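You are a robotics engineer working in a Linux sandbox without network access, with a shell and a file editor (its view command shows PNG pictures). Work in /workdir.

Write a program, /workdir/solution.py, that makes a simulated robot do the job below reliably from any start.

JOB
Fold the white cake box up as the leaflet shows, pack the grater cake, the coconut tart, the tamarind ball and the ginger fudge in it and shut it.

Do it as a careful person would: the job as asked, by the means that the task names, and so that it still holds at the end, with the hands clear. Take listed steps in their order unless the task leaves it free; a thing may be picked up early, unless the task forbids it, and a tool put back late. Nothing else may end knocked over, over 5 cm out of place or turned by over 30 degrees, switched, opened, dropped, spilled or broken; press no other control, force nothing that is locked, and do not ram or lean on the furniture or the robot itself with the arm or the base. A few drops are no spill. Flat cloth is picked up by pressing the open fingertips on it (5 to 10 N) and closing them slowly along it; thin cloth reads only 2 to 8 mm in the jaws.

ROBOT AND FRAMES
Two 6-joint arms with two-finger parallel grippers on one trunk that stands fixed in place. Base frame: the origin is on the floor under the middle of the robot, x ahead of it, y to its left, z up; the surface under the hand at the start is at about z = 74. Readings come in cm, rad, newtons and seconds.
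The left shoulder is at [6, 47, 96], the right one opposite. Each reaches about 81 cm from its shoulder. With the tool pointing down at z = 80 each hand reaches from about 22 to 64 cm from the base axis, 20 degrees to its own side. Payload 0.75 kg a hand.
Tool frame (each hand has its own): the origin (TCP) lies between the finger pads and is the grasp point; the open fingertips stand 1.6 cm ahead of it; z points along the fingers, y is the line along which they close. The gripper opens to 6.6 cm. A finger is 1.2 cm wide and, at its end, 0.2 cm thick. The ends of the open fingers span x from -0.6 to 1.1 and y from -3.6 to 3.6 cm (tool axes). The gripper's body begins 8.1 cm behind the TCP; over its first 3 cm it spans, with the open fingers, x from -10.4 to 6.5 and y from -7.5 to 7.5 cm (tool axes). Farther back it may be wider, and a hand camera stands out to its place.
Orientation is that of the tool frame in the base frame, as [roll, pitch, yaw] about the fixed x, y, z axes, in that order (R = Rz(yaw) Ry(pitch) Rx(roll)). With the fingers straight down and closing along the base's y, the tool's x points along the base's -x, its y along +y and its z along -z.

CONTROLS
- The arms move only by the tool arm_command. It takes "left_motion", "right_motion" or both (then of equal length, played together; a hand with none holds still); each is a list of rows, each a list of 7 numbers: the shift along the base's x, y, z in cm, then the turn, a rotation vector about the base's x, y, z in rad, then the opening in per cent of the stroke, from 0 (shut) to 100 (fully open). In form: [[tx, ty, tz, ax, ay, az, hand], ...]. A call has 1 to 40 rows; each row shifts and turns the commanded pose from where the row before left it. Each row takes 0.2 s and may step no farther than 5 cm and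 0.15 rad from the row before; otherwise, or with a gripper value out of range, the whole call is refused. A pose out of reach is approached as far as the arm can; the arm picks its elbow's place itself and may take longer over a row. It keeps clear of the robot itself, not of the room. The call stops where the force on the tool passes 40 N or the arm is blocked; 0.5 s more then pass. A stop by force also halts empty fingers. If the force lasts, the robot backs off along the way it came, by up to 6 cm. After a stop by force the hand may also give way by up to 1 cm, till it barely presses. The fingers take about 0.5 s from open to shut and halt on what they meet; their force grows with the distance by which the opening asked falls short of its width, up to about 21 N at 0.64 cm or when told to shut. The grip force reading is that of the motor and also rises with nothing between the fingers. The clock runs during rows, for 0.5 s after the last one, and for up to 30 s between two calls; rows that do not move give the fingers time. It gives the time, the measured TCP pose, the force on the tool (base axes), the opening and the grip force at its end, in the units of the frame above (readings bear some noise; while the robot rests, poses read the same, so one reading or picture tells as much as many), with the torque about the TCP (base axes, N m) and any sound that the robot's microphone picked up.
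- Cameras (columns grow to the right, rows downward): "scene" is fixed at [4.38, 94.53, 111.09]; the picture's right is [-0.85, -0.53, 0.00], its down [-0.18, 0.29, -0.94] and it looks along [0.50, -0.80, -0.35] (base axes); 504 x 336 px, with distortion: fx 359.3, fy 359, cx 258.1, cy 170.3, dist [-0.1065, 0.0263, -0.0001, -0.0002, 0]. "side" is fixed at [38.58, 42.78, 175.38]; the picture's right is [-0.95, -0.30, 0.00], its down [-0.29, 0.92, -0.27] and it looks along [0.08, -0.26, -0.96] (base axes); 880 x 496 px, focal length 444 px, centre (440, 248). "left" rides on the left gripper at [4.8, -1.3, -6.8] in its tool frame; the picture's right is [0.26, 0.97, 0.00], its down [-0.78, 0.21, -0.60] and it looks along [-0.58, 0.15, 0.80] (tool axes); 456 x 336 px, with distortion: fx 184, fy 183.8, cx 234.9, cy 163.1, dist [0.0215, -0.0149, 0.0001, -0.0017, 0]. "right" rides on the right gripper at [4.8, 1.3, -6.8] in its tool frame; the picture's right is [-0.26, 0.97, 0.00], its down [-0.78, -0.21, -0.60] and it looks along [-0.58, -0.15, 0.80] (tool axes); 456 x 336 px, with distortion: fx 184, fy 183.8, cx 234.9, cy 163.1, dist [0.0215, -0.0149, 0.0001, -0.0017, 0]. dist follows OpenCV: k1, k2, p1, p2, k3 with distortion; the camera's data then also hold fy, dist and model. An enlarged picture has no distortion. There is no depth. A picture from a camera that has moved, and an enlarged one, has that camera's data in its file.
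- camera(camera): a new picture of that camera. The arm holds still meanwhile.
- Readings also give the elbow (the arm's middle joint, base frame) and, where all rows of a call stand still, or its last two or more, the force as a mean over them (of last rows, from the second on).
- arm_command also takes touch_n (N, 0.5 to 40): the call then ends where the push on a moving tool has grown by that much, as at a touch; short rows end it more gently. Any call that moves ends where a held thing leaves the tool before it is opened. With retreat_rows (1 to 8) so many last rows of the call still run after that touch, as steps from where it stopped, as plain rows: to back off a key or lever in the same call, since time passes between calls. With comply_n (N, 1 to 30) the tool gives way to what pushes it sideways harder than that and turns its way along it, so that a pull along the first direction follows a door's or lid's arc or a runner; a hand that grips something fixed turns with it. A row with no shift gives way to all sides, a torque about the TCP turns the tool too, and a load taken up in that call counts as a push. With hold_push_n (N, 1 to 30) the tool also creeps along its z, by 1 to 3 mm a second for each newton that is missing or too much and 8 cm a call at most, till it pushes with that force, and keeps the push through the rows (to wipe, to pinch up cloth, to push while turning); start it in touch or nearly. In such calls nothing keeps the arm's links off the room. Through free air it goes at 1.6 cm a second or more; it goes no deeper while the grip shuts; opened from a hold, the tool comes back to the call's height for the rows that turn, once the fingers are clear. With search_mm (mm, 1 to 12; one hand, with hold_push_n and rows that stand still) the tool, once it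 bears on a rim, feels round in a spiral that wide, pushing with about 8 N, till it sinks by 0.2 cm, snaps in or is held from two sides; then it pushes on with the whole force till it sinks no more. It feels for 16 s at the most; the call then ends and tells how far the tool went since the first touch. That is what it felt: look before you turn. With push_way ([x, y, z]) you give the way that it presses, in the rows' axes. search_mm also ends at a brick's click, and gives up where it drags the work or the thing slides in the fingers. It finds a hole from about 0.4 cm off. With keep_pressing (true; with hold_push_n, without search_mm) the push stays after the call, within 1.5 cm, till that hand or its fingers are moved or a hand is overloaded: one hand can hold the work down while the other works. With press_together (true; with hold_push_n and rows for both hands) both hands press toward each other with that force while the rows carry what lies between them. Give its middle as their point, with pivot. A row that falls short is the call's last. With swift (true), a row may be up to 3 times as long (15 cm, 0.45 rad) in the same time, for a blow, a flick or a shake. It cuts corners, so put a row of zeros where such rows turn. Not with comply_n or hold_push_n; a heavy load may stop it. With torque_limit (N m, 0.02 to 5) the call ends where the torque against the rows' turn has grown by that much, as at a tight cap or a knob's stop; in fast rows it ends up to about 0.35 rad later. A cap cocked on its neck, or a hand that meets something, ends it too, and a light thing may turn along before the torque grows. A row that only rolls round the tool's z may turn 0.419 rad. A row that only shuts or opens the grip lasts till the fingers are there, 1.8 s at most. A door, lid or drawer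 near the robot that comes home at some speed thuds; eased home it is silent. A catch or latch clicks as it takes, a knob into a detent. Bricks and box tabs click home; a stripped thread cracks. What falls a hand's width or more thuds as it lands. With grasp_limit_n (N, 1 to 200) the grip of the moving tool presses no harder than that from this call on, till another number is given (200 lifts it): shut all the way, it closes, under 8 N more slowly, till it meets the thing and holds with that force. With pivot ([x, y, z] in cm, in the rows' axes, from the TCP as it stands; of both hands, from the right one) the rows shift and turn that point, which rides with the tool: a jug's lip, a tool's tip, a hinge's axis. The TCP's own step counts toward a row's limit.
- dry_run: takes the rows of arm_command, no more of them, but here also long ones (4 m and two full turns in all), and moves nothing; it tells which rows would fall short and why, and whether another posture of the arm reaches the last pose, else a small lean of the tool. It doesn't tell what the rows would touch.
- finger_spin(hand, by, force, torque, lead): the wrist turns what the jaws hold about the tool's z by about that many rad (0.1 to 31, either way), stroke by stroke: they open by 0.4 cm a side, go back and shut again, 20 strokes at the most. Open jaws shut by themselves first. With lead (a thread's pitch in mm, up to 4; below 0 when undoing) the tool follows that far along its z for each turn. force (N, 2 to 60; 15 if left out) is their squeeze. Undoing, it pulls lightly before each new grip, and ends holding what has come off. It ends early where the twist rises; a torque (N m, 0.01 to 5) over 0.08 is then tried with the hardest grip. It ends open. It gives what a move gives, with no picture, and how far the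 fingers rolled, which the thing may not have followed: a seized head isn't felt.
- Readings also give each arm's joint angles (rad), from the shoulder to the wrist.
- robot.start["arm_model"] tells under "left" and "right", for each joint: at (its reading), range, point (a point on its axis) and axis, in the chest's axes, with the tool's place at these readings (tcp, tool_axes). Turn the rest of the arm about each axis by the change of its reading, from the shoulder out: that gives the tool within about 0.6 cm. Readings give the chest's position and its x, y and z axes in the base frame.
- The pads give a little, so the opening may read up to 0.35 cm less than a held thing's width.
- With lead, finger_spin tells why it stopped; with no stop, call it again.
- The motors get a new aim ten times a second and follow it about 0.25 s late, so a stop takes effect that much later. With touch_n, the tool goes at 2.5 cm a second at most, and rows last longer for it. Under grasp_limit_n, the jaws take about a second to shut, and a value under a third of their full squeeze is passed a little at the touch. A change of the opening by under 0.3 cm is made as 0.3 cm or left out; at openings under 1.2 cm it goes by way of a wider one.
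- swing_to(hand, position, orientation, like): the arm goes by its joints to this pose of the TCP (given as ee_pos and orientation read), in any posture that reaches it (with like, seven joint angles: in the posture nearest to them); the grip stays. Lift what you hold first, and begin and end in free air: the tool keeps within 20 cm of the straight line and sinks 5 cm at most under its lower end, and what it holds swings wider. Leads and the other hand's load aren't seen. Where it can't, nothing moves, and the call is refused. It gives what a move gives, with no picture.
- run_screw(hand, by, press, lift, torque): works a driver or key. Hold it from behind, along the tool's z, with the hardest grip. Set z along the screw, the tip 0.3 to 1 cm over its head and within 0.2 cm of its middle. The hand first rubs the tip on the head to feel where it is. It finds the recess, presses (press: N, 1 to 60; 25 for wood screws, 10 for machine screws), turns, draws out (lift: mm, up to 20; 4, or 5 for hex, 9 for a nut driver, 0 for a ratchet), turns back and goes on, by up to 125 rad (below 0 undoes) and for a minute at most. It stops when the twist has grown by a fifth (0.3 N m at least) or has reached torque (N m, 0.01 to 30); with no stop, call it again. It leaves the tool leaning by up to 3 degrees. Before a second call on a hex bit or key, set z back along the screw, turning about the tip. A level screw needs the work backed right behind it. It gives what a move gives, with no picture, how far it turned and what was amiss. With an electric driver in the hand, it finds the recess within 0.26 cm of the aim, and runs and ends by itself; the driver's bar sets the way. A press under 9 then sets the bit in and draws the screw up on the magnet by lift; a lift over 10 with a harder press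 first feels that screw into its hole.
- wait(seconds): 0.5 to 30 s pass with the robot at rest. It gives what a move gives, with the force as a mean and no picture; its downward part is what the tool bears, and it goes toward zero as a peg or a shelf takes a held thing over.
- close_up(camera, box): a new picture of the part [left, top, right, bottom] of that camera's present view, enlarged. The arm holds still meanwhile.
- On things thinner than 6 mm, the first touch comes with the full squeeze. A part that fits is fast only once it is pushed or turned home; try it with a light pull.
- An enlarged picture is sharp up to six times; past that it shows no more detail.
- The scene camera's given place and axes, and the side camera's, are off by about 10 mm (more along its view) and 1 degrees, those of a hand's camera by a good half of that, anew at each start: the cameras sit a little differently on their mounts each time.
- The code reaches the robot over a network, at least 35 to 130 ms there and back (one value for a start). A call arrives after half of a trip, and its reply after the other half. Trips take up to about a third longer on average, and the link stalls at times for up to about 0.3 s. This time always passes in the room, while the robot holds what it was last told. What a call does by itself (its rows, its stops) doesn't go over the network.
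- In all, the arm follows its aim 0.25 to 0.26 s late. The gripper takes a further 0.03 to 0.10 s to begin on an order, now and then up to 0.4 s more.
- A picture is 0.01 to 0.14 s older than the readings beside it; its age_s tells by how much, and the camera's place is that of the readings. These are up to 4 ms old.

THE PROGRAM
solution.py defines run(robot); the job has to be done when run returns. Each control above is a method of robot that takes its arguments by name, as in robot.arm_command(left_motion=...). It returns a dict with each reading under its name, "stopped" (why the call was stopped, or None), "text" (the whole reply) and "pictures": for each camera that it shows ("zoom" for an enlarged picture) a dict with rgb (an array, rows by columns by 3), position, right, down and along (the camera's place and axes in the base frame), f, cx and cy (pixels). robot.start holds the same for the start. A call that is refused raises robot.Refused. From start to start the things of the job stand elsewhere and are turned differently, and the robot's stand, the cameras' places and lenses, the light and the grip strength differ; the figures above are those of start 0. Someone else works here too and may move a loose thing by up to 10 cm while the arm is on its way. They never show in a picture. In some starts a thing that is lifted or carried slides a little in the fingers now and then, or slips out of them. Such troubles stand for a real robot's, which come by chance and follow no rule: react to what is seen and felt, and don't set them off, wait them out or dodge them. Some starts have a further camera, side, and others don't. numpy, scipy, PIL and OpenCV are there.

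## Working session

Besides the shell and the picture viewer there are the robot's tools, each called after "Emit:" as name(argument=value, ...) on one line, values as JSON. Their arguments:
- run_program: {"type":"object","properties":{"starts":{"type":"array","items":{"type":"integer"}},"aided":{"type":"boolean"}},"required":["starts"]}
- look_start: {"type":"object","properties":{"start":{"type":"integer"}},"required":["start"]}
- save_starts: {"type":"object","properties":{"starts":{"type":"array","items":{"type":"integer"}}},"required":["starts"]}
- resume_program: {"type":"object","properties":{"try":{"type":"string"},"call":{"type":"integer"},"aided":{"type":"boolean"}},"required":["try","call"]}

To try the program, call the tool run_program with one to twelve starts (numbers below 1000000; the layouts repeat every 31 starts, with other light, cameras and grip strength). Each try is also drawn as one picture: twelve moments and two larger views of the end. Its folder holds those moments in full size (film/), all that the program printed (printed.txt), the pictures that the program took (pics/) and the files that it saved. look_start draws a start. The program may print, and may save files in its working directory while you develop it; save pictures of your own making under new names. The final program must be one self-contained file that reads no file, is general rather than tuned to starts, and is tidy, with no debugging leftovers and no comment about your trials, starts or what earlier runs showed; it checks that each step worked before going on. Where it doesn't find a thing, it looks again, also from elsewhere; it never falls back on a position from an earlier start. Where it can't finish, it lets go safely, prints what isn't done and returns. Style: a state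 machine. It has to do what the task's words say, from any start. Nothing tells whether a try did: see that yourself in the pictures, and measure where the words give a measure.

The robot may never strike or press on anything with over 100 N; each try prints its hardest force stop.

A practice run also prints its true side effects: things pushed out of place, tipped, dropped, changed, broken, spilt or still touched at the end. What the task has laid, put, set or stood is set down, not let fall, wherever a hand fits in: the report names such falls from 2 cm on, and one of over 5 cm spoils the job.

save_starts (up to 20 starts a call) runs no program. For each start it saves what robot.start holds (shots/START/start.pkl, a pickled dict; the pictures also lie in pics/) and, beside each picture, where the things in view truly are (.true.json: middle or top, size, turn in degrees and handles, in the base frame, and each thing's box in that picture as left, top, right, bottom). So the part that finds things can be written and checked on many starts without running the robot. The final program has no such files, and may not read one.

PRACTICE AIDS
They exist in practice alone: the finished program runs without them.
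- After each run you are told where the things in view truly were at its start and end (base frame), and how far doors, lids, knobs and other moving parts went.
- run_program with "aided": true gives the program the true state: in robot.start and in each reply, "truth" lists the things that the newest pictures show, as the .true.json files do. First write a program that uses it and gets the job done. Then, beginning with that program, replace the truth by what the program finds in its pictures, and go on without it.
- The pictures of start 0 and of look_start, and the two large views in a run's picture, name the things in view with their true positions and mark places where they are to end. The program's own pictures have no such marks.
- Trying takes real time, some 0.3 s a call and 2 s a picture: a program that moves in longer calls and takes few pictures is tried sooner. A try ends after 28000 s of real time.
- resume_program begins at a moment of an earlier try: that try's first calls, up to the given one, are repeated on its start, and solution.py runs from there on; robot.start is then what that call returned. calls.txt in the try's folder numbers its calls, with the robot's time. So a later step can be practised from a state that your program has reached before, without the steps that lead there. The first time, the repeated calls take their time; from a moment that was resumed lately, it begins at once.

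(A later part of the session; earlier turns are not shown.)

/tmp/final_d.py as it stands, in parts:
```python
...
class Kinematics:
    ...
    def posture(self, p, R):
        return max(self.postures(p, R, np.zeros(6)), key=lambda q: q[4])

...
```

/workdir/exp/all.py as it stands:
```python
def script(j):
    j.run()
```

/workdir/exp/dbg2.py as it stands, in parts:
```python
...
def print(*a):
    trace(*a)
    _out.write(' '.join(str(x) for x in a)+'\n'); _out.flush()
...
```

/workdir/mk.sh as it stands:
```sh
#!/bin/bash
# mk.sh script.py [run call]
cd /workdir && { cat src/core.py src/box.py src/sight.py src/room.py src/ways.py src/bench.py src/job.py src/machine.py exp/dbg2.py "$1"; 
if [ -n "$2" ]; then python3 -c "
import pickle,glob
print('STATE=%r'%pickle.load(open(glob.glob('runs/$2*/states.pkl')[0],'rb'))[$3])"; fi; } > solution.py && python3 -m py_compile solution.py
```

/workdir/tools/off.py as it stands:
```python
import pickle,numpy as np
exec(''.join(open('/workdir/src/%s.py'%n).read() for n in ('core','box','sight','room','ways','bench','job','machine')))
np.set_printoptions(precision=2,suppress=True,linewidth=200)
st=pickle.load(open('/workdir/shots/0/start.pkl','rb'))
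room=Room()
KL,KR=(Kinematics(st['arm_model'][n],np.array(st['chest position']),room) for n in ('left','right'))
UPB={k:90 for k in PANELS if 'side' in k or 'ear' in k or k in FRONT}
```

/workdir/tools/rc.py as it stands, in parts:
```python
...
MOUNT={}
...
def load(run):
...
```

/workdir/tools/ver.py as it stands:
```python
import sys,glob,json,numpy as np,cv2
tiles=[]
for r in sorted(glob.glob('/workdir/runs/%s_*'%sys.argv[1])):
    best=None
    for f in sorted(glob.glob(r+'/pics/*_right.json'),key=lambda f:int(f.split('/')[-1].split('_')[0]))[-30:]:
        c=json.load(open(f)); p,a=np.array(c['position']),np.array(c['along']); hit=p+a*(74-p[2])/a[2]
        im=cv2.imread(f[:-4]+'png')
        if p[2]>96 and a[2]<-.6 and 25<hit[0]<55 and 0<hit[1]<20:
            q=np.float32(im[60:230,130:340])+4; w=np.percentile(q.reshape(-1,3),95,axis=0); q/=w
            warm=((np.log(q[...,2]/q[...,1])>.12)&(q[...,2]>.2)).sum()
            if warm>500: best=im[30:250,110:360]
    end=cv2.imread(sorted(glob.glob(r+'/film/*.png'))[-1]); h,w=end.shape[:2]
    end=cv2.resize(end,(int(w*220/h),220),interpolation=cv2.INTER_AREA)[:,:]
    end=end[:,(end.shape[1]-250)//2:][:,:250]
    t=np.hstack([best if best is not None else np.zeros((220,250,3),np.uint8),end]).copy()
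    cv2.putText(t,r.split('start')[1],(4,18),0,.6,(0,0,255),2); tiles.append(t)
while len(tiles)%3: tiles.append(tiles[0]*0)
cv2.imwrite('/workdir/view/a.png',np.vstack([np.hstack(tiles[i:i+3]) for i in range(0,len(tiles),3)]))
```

```bash
cd /workdir && cat > tools/cp.py <<'E'
import glob,sys
r=glob.glob('/workdir/runs/%s*'%sys.argv[1])[0]; a,b=map(int,sys.argv[2:4])
num=lambda f:int(f.split('/')[-1].split('_')[0])
fs=[f.split('/')[-1] for f in sorted(glob.glob(r+'/pics/*.png'),key=num) if num(f)>0]; k=0
for l in open(r+'/calls.txt'):
    p=''
    if 'camera' in l or 'close_up' in l: p=fs[k]; k+=1
    n=l.split()
    if a<=int(n[0])<=b: print(n[0],p[:-4] or n[1],end='; ')
E
python3 tools/cp.py 220_start3017 625 740; sed -n '/^def wall_way/,$p' src/ways.py
```

```text
625 976.4; 626 679_zoom; 627 680_zoom; 628 681_left; 629 682_right; 630 978.7; 631 980.2; 632 982.7; 633 984.3; 634 985.6; 635 988.2; 636 689_zoom; 637 690_zoom; 638 691_right; 639 992.5; 640 997.4; 641 694_zoom; 642 695_zoom; 643 696_left; 644 999.0; 645 1000.5; 646 1004.5; 647 1005.5; 648 1008.2; 649 703_zoom; 650 704_zoom; 651 705_left; 652 1013.5; 653 1018.8; 654 708_zoom; 655 709_zoom; 656 710_left; 657 711_right; 658 1020.7; 659 1022.2; 660 1023.2; 661 1029.9; 662 716_zoom; 663 717_zoom; 664 718_left; 665 719_right; 666 1031.8; 667 1033.0; 668 1034.1; 669 1039.3; 670 724_zoom; 671 725_zoom; 672 726_left; 673 727_right; 674 1045.7; 675 729_zoom; 676 730_zoom; 677 731_left; 678 732_right; 679 1050.4; 680 1054.3; 681 1055.8; 682 1057.7; 683 1063.5; 684 1065.6; 685 1070.0; 686 741_zoom; 687 742_zoom; 688 743_left; 689 1075.4; 690 1080.7; 691 746_zoom; 692 747_zoom; 693 748_left; 694 749_right; 695 1082.6; 696 1084.0; 697 1085.1; 698 1091.9; 699 754_zoom; 700 755_zoom; 701 756_right; 702 1094.1; 703 1095.3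; 704 1096.4; 705 1101.5; 706 761_zoom; 707 762_zoom; 708 763_left; 709 764_right; 710 1109.2; 711 766_zoom; 712 767_zoom; 713 768_left; 714 769_right; 715 1113.6; 716 1117.8; 717 1119.6; 718 1125.5; 719 1127.6; 720 1132.0; 721 777_zoom; 722 778_zoom; 723 779_left; 724 1137.3; 725 1142.4; 726 782_zoom; 727 783_zoom; 728 784_left; 729 1144.3; 730 1145.7; 731 1149.5; 732 1150.6; 733 1153.2; 734 790_zoom; 735 791_zoom; 736 792_left; 737 1158.7; 738 1164.2; 739 795_zoom; 740 796_zoom; def wall_way(box, sway, flip):
    """Under the far end of the lid with shut fingers, and up and along it till the back wall stands."""
    cut = Section(*box.crease('back wall'), sway, flip)
    low = np.clip(cut.local(box.crease('lid flap')[0])[1] - 1.6, .5, 3.5)
    points = [((26, 9), 46), ((25.5, low + 1.5), 46), ((23.3, low), 46), ((20, low), 46), ((19, 3.7), 50),
              ((13, 9), 55), ((7.8, 9.3), 55), ((3.9, 8.5), 55), ((1.6, 7.4), 55), ((-1.8, 7.3), 47)]
    return [cut.at(point, lean, rows=3) for point, lean in points]


def lower_way(box, sway, flip):
    """On from the standing wall: one finger bears down on the lid while the other stands behind the wall."""
    cut = Section(*box.crease('back wall'), sway, flip)

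    def fork(lid, behind, rows):
        ahead = STROKE * polar(35)[0] - behind
        return cut.at((-ahead, 5.2 + ahead / np.tan(np.radians(lid))), 35, STROKE, INNER, rows)
    return [cut.at((-4.2, 8.3), 40, rows=4), fork(53, 2.1, 8), fork(58, 1.3, 4), fork(64, .6, 5), fork(80, .6, 8), fork(87, .6, 6)]


def stop_way(box, turn, lean, flip):
    """The right hand's way: behind the front wall as a stop, then up to the lid's flap, in with it, and away."""
    def on_flap(lid, flap, radius):
        return box.folded({'back wall': 88, 'lid': lid, 'lid flap': flap}).at(0, 29.86 + radius, -.45, 'lid flap')
    lid, flap = np.clip(box.closure - 89, 60, 64) if box.closure < 163 else 77, min(box.folds['lid flap'], 70)
    spots = [box.at(0, y, z) for y, z in ((-13, 9), (-11, 4), (-9.2, 4), (-14, 4.5), (-14, 11.5))]
    spots += [on_flap(lid + sag, angle, 2.7) for sag, angle in ((0, flap - 35), (0, flap), (1, 85), (2, 114))]
    spots += [on_flap(80, 118, 2.1), on_flap(84, 110, 1.5), box.at(0, -12, 9)]
    return [(*pointing(spot, box.yaw + 90 + turn, lean, flip, 3)[:3], rows) for spot, rows in zip(spots, [4] * 9 + [8, 6, 4])]
```

```bash
cd /workdir && python3 - <<'E'
import glob,cv2,numpy as np
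def tile(n):
    im=cv2.resize(cv2.imread('runs/220_start3017/pics/%s.png'%n),(280,210)); cv2.putText(im,n,(2,14),0,.5,(0,0,255),1); return im
t=[tile(n) for n in '691_right 703_zoom 704_zoom 716_zoom 717_zoom 724_zoom 725_zoom 729_zoom 730_zoom 732_right 741_zoom 742_zoom 766_zoom 767_zoom 778_zoom'.split()]
cv2.imwrite('view/b.png',np.vstack([np.hstack(t[i:i+5]) for i in range(0,15,5)]))
E
```

```text
(no output)
```

View /workdir/view/b.png

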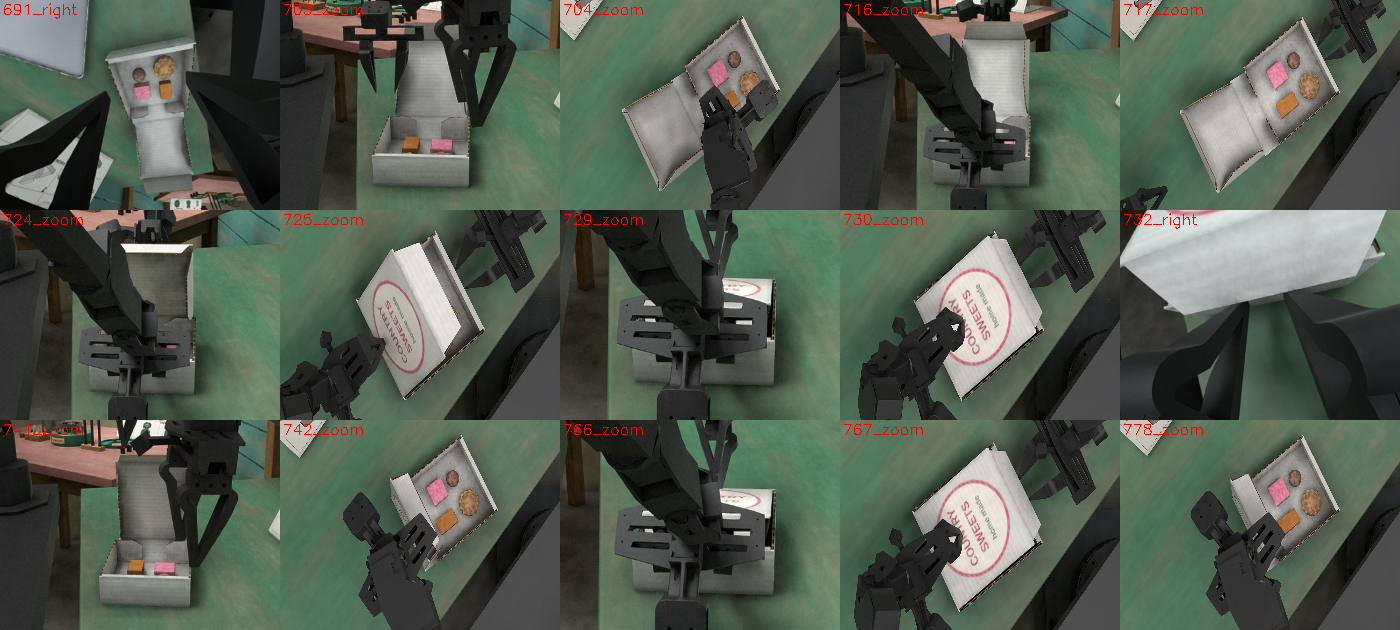

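```bash
cd /workdir && ./mk.sh exp/all.py
```

```text
(no output)
```

Emit:
run_program(starts=[3017], aided=true)

```text
start 3017: the program ran to its end; ended at 1067 s after 687 calls; force stops 0; side effects: none; picture: runs/221_start3017/film.png
truly, at the start (base frame, cm): white cake box middle [47.7, 29.3, 74.1], turned 35.0 degrees; grater cake middle [43.5, 1.4, 75.5], turned -133.0 degrees; white cake box inside top [47.6, 29.5, 74.3], turned 35.0 degrees; coconut tart middle [37.7, -4.1, 75.4], turned -137.0 degrees; tamarind ball middle [49.3, -4.7, 75.7], turned -137.0 degrees; ginger fudge middle [43.5, -10.2, 75.4], turned -57.0 degrees; cooling tray middle [43.5, -4.4, 74.6], turned -137.0 degrees; white cake box left side middle [39.0, 23.2, 74.1], turned to 0.0 degrees (shut 90.0, open 0.0); white cake box left back ear middle [32.7, 32.3, 74.1], turned to 0.0 degrees (shut 90.0, open 0.0); white cake box left front ear middle [45.5, 14.0, 74.1], turned to -0.0 degrees (shut 90.0, open 0.0); white cake box back wall middle [41.3, 38.4, 74.1], turned to -0.0 degrees (shut 90.0, open 0.0); white cake box left lid wing middle [27.1, 41.8, 74.1], turned to 0.0 degrees (shut 90.0, open 0.0); white cake box front wall middle [54.1, 20.3, 74.1], turned to -0.0 degrees (shut 90.0, open 0.0); white cake box lid middle [35.2, 47.1, 74.1], turned to 0.0 degrees (shut 90.0, open 0.0); white cake box wall top middle [55.7, 18.0, 74.1], turned to -0.0 degrees (shut 90.0, open 0.0); white cake box inner wall middle [57.3, 15.7, 74.1], turned to 0.0 degrees (shut 90.0, open 0.0)
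truly, at the end (base frame, cm): white cake box middle [36.5, 21.0, 74.1], turned -13.0 degrees; white cake box inside top [36.5, 21.2, 74.3], turned -13.0 degrees; white cake box back wall middle [38.4, 29.6, 76.6], turned to 87.6 degrees (shut 90.0, open 0.0); white cake box lid middle [36.6, 21.7, 78.7], turned to 94.7 degrees (shut 90.0, open 0.0); white cake box left lid wing middle [29.5, 23.1, 76.8], turned to 101.9 degrees (shut 90.0, open 0.0); white cake box left side middle [28.5, 22.8, 76.6], turned to 89.9 degrees (shut 90.0, open 0.0); cooling tray middle [42.6, -4.6, 74.6], turned -138.0 degrees; white cake box right lid wing middle [43.7, 19.8, 76.8], turned to 102.0 degrees (shut 90.0, open 0.0); white cake box right side middle [44.4, 19.2, 76.6], turned to 89.8 degrees (shut 90.0, open 0.0); white cake box wall top middle [34.7, 12.9, 79.1], turned to 85.9 degrees (shut 90.0, open 0.0); white cake box lid flap middle [34.8, 13.7, 76.4], turned to 85.0 degrees (shut 90.0, open 0.0); white cake box inner wall middle [34.7, 13.2, 76.7], turned to 93.3 degrees (shut 90.0, open 0.0); white cake box front wall middle [34.6, 12.5, 76.6], turned to 89.4 degrees (shut 90.0, open 0.0)
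truly, parts that move: white cake box left side turns from 90 (shut) to 0 (open) degrees: 0 at the start, 0 to 149.5 on the way, 89.9 at the end; white cake box left back ear turns from 90 (shut) to 0 (open) degrees: 0 at the start, -33.5 to 156.6 on the way, 89.4 at the end; white cake box left front ear turns from 90 (shut) to 0 (open) degrees: -0 at the start, -32.9 to 159.7 on the way, 89.6 at the end; white cake box back wall turns from 90 (shut) to 0 (open) degrees: -0 at the start, -2.7 to 90.5 on the way, 87.6 at the end; white cake box left lid wing turns from 90 (shut) to 0 (open) degrees: 0 at the start, 0 to 171.9 on the way, 101.9 at the end; white cake box front wall turns from 90 (shut) to 0 (open) degrees: -0 at the start, -5.1 to 90.7 on the way, 89.4 at the end; white cake box lid turns from 90 (shut) to 0 (open) degrees: 0 at the start, -2.3 to 94.7 on the way, 94.7 at the end; white cake box wall top turns from 90 (shut) to 0 (open) degrees: -0 at the start, -5.4 to 97.1 on the way, 85.9 at the end
```

```bash
cd /workdir && cp /tmp/final_d.py solution.py; sed -n '/ shut t/,$p' runs/221*/trace.txt | cut -c1-130 | head -48
```

```text
626 shut t970
627 20r l w6.59 (-4.3 11.7 22.5) (-5.6 18.2 22.7) F -9 1 -4
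628 23r r w3.01 (-1.6 -13.5 8.4) (1.4 -13.5 8.4) F 1 2 3
632 0.83 0.3s (36.0 20.1 -12) d[-0.1 -0.1  0.1] -0
633 2r r w3.01 (-1.5 -12.8 9.0) (1.6 -12.8 9.0) F -5 -7 5
r [0, 48, 0] m0.11
634 4r r w3.01 (-1.5 -11.1 3.9) (1.5 -11.1 3.9) F -1 -8 7
635 2r r w3.01 (-1.5 -9.3 3.8) (1.5 -9.3 3.8) F -2 -10 6
636 30r l w0.00 (-0.5 34.5 8.5) F 1 1 4
640 0.82 0.3s (36.1 20.3 -12) d[-0.1 -0.1  0.1] -0
641 2r l w0.00 (0.2 34.7 8.9) F -1 -1 -5
l [0, 0] m0.49
642 3r l w0.00 (-0.2 33.8 5.1) F 1 2 4
643 2r l w0.00 (-0.1 32.1 3.5) F 3 3 4
644 22r l w0.00 (-0.0 7.5 7.0) F 10 5 -7
648 0.75 2.2s (36.0 20.3 -12) d[-0.2  0.   0. ] -0 bwall=90/90 lid=34/33
649 21r l w6.59 (-0.1 9.1 4.0) (-0.0 3.7 7.8) F -1 3 6
653 0.63 1.9s (36.0 20.3 -12) d[-0.2 -0.1  0.1] -0 lid=64/62
654 8r r w3.01 (-1.5 -13.7 11.6) (1.5 -13.7 11.6) F -1 1 -6
655 16r r w3.01 (-1.4 -6.9 9.4) (1.6 -6.9 9.4) F -4 -15 4
656 14r l w6.59 (0.5 9.3 2.1) (0.4 3.9 5.9) F -8 2 9
656 14r r w3.01 (-1.2 -7.6 5.8) (1.8 -7.6 5.8) F 1 3 -5
657 4r r w3.01 (-1.9 -11.6 9.0) (1.1 -11.6 8.9) F 4 12 -6
658 12rP l w6.59 (0.7 9.2 1.0) (0.6 3.8 4.9) F -9 2 15
662 0.78 1.8s (36.4 20.5 -13) d[-0.2 -0.   0.1] 0 lid=93/95 flap=85/85
663 7r l w6.59 (-0.1 16.9 10.2) (-0.1 11.5 14.0) F -2 -2 -7
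664 19r r w6.56 (8.8 -40.6 21.3) (7.3 -34.2 21.2) F 1 1 -6
667 0.91 3.4s (36.3 20.9 -13) d[-0.2 -0.1  0.1] 0
667 move_tray t1033
668 26r l w6.59 (-4.8 10.9 22.3) (-6.2 17.3 22.4) F 10 0 1
669 8r r w3.30 (21.7 -32.0 7.7) (19.2 -29.9 7.7) F -8 -8 2
see 670
tray [ 25. -31.] [ 49.4 -13.8] 42 true ([49.8, -14.2], -137.0)
673 2r r w0.00 (20.3 -30.9 8.1) F 10 11 -4
r [37, 10, 1] m0.34
674 4r r w0.00 (19.9 -31.4 1.6) F 2 2 4
675 2r r w0.00 (20.5 -30.9 1.5) F -9 -11 2
676 6rP r w0.00 (20.6 -30.7 0.6) F -7 -10 13
677 11rP r w0.00 (12.7 -23.2 0.6) F -3 -14 12
678 2rP r w0.00 (11.7 -23.0 0.6) F 9 11 5
679 5r r w0.00 (10.7 -23.0 7.5) F 0 0 -7
680 3r l w6.59 (-4.6 11.0 22.4) (-6.1 17.4 22.4) F 11 -2 2
681 8r r w6.59 (5.9 -30.5 23.2) (0.7 -26.5 22.8) F 0 0 -6
see 682
tray [ 25. -31.] [42.2 -4.3] 42 true ([42.6, -4.6], -138.0)
685 8r r w6.59 (9.0 -41.2 20.7) (7.5 -34.8 20.6) F 6 12 2
686 3r l w6.59 (-4.8 11.0 22.4) (-6.2 17.4 22.4) F 10 -1 0
687 3r r w6.59 (8.9 -41.3 20.4) (7.5 -34.8 20.3) F 7 12 2
```

```bash
cd /workdir && python3 tools/cp.py 221 636 662; echo; cat > tools/rc4.py <<'E'
__name__='x'
exec(open('/workdir/tools/rc.py').read())
def tool(f,kind):
    c=json.load(open(f)); A=np.array([c[k] for k in ('right','down','along')]).T; R=A@MOUNT[kind][1].T; p=np.array(c['position'])-R@MOUNT[kind][0]
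    return p,R[:,2],(KL if kind=='left' else KR).posture(p,R)
for a in sys.argv[1:]:
    r,n=a.split(':')
    for f in glob.glob('/workdir/runs/%s*/pics/%s*.json'%(r,n)): print(f.split('/')[3][:3],f.split('/')[-1],*tool(f,f.split('_')[-1][:-5]))
E
python3 tools/rc4.py 220_start3017:{718,719,726,731,732,763,768}; for f in $(ls runs/221*/pics/*_{left,right}.json | xargs -n1 basename | sort -n | tail -12 | head -7); do python3 tools/rc4.py 221:${f%.json}; done
```

```text
636 991.8; 637 690_zoom; 638 691_zoom; 639 692_left; 640 693_right; 641 993.7; 642 994.9; 643 996.0; 644 1001.0; 645 698_zoom; 646 699_zoom; 647 700_left; 648 701_right; 649 1008.6; 650 703_zoom; 651 704_zoom; 652 705_left; 653 706_right; 654 1013.3; 655 1017.1; 656 1020.6; 657 1022.0; 658 1025.1; 659 713_zoom; 660 714_zoom; 661 715_left; 662 716_right; 
220 718_left.json [43.03 54.92 83.15] [-0.2  -0.69 -0.7 ] [-0.49  0.66  1.59  0.54  1.52  2.18]
220 719_right.json [33.89 10.02 78.81] [ 0.17  0.72 -0.67] [1.05 0.84 1.44 1.3  0.21 1.68]
220 726_left.json [37.64 28.88 82.32] [-0.18 -0.69 -0.7 ] [0.12 0.43 2.09 0.97 1.03 2.29]
220 731_left.json [37.52 26.84 82.34] [-0.13 -0.57 -0.81] [0.25 0.37 2.1  0.87 0.88 2.46]
220 732_right.json [33.85 10.03 78.59] [ 0.18  0.72 -0.68] [1.05 0.84 1.43 1.3  0.21 1.68]
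220 763_left.json [38.45 29.97 82.21] [-0.18 -0.69 -0.7 ] [0.09 0.45 2.05 0.94 1.05 2.29]
220 768_left.json [38.65 28.59 82.25] [-0.13 -0.56 -0.82] [0.2  0.38 2.07 0.82 0.9  2.47]
221 685_right.json [32.77  5.73 83.28] [ 0.17  0.69 -0.7 ] [1.03 0.63 1.64 1.13 0.23 1.83]
221 692_left.json [42.86 55.06 83.25] [-0.2  -0.69 -0.7 ] [-0.49  0.65  1.6   0.54  1.52  2.18]
221 693_right.json [33.78  9.87 78.76] [ 0.16  0.72 -0.68] [1.05 0.83 1.44 1.31 0.23 1.65]
221 700_left.json [37.53 28.7  81.94] [-0.16 -0.69 -0.71] [0.13 0.43 2.11 1.   1.   2.28]
221 701_right.json [33.75  9.92 78.66] [ 0.16  0.72 -0.68] [1.05 0.84 1.44 1.31 0.23 1.65]
221 705_left.json [37.27 27.42 81.03] [-0.13 -0.55 -0.83] [0.25 0.39 2.11 0.86 0.84 2.47]
221 706_right.json [33.75  9.89 78.54] [ 0.16  0.72 -0.68] [1.05 0.84 1.44 1.31 0.23 1.66]
```

```bash
cd /workdir && cmp solution.py /tmp/final_d.py && echo same && wc -l solution.py src/*.py && python3 tools/ver.py 220 && ls view | head
```

```text
same
  2011 solution.py
   126 src/bench.py
    97 src/box.py
   300 src/core.py
     6 src/head.py
   535 src/job.py
   249 src/machine.py
   127 src/room.py
   354 src/sight.py
   217 src/ways.py
  4022 total
111_start0.pkl
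111_start6.pkl
a.png
b.png
cal0.pkl
found.pkl
m_left.png
m_right.png
m_scene.png
m_side.png
```

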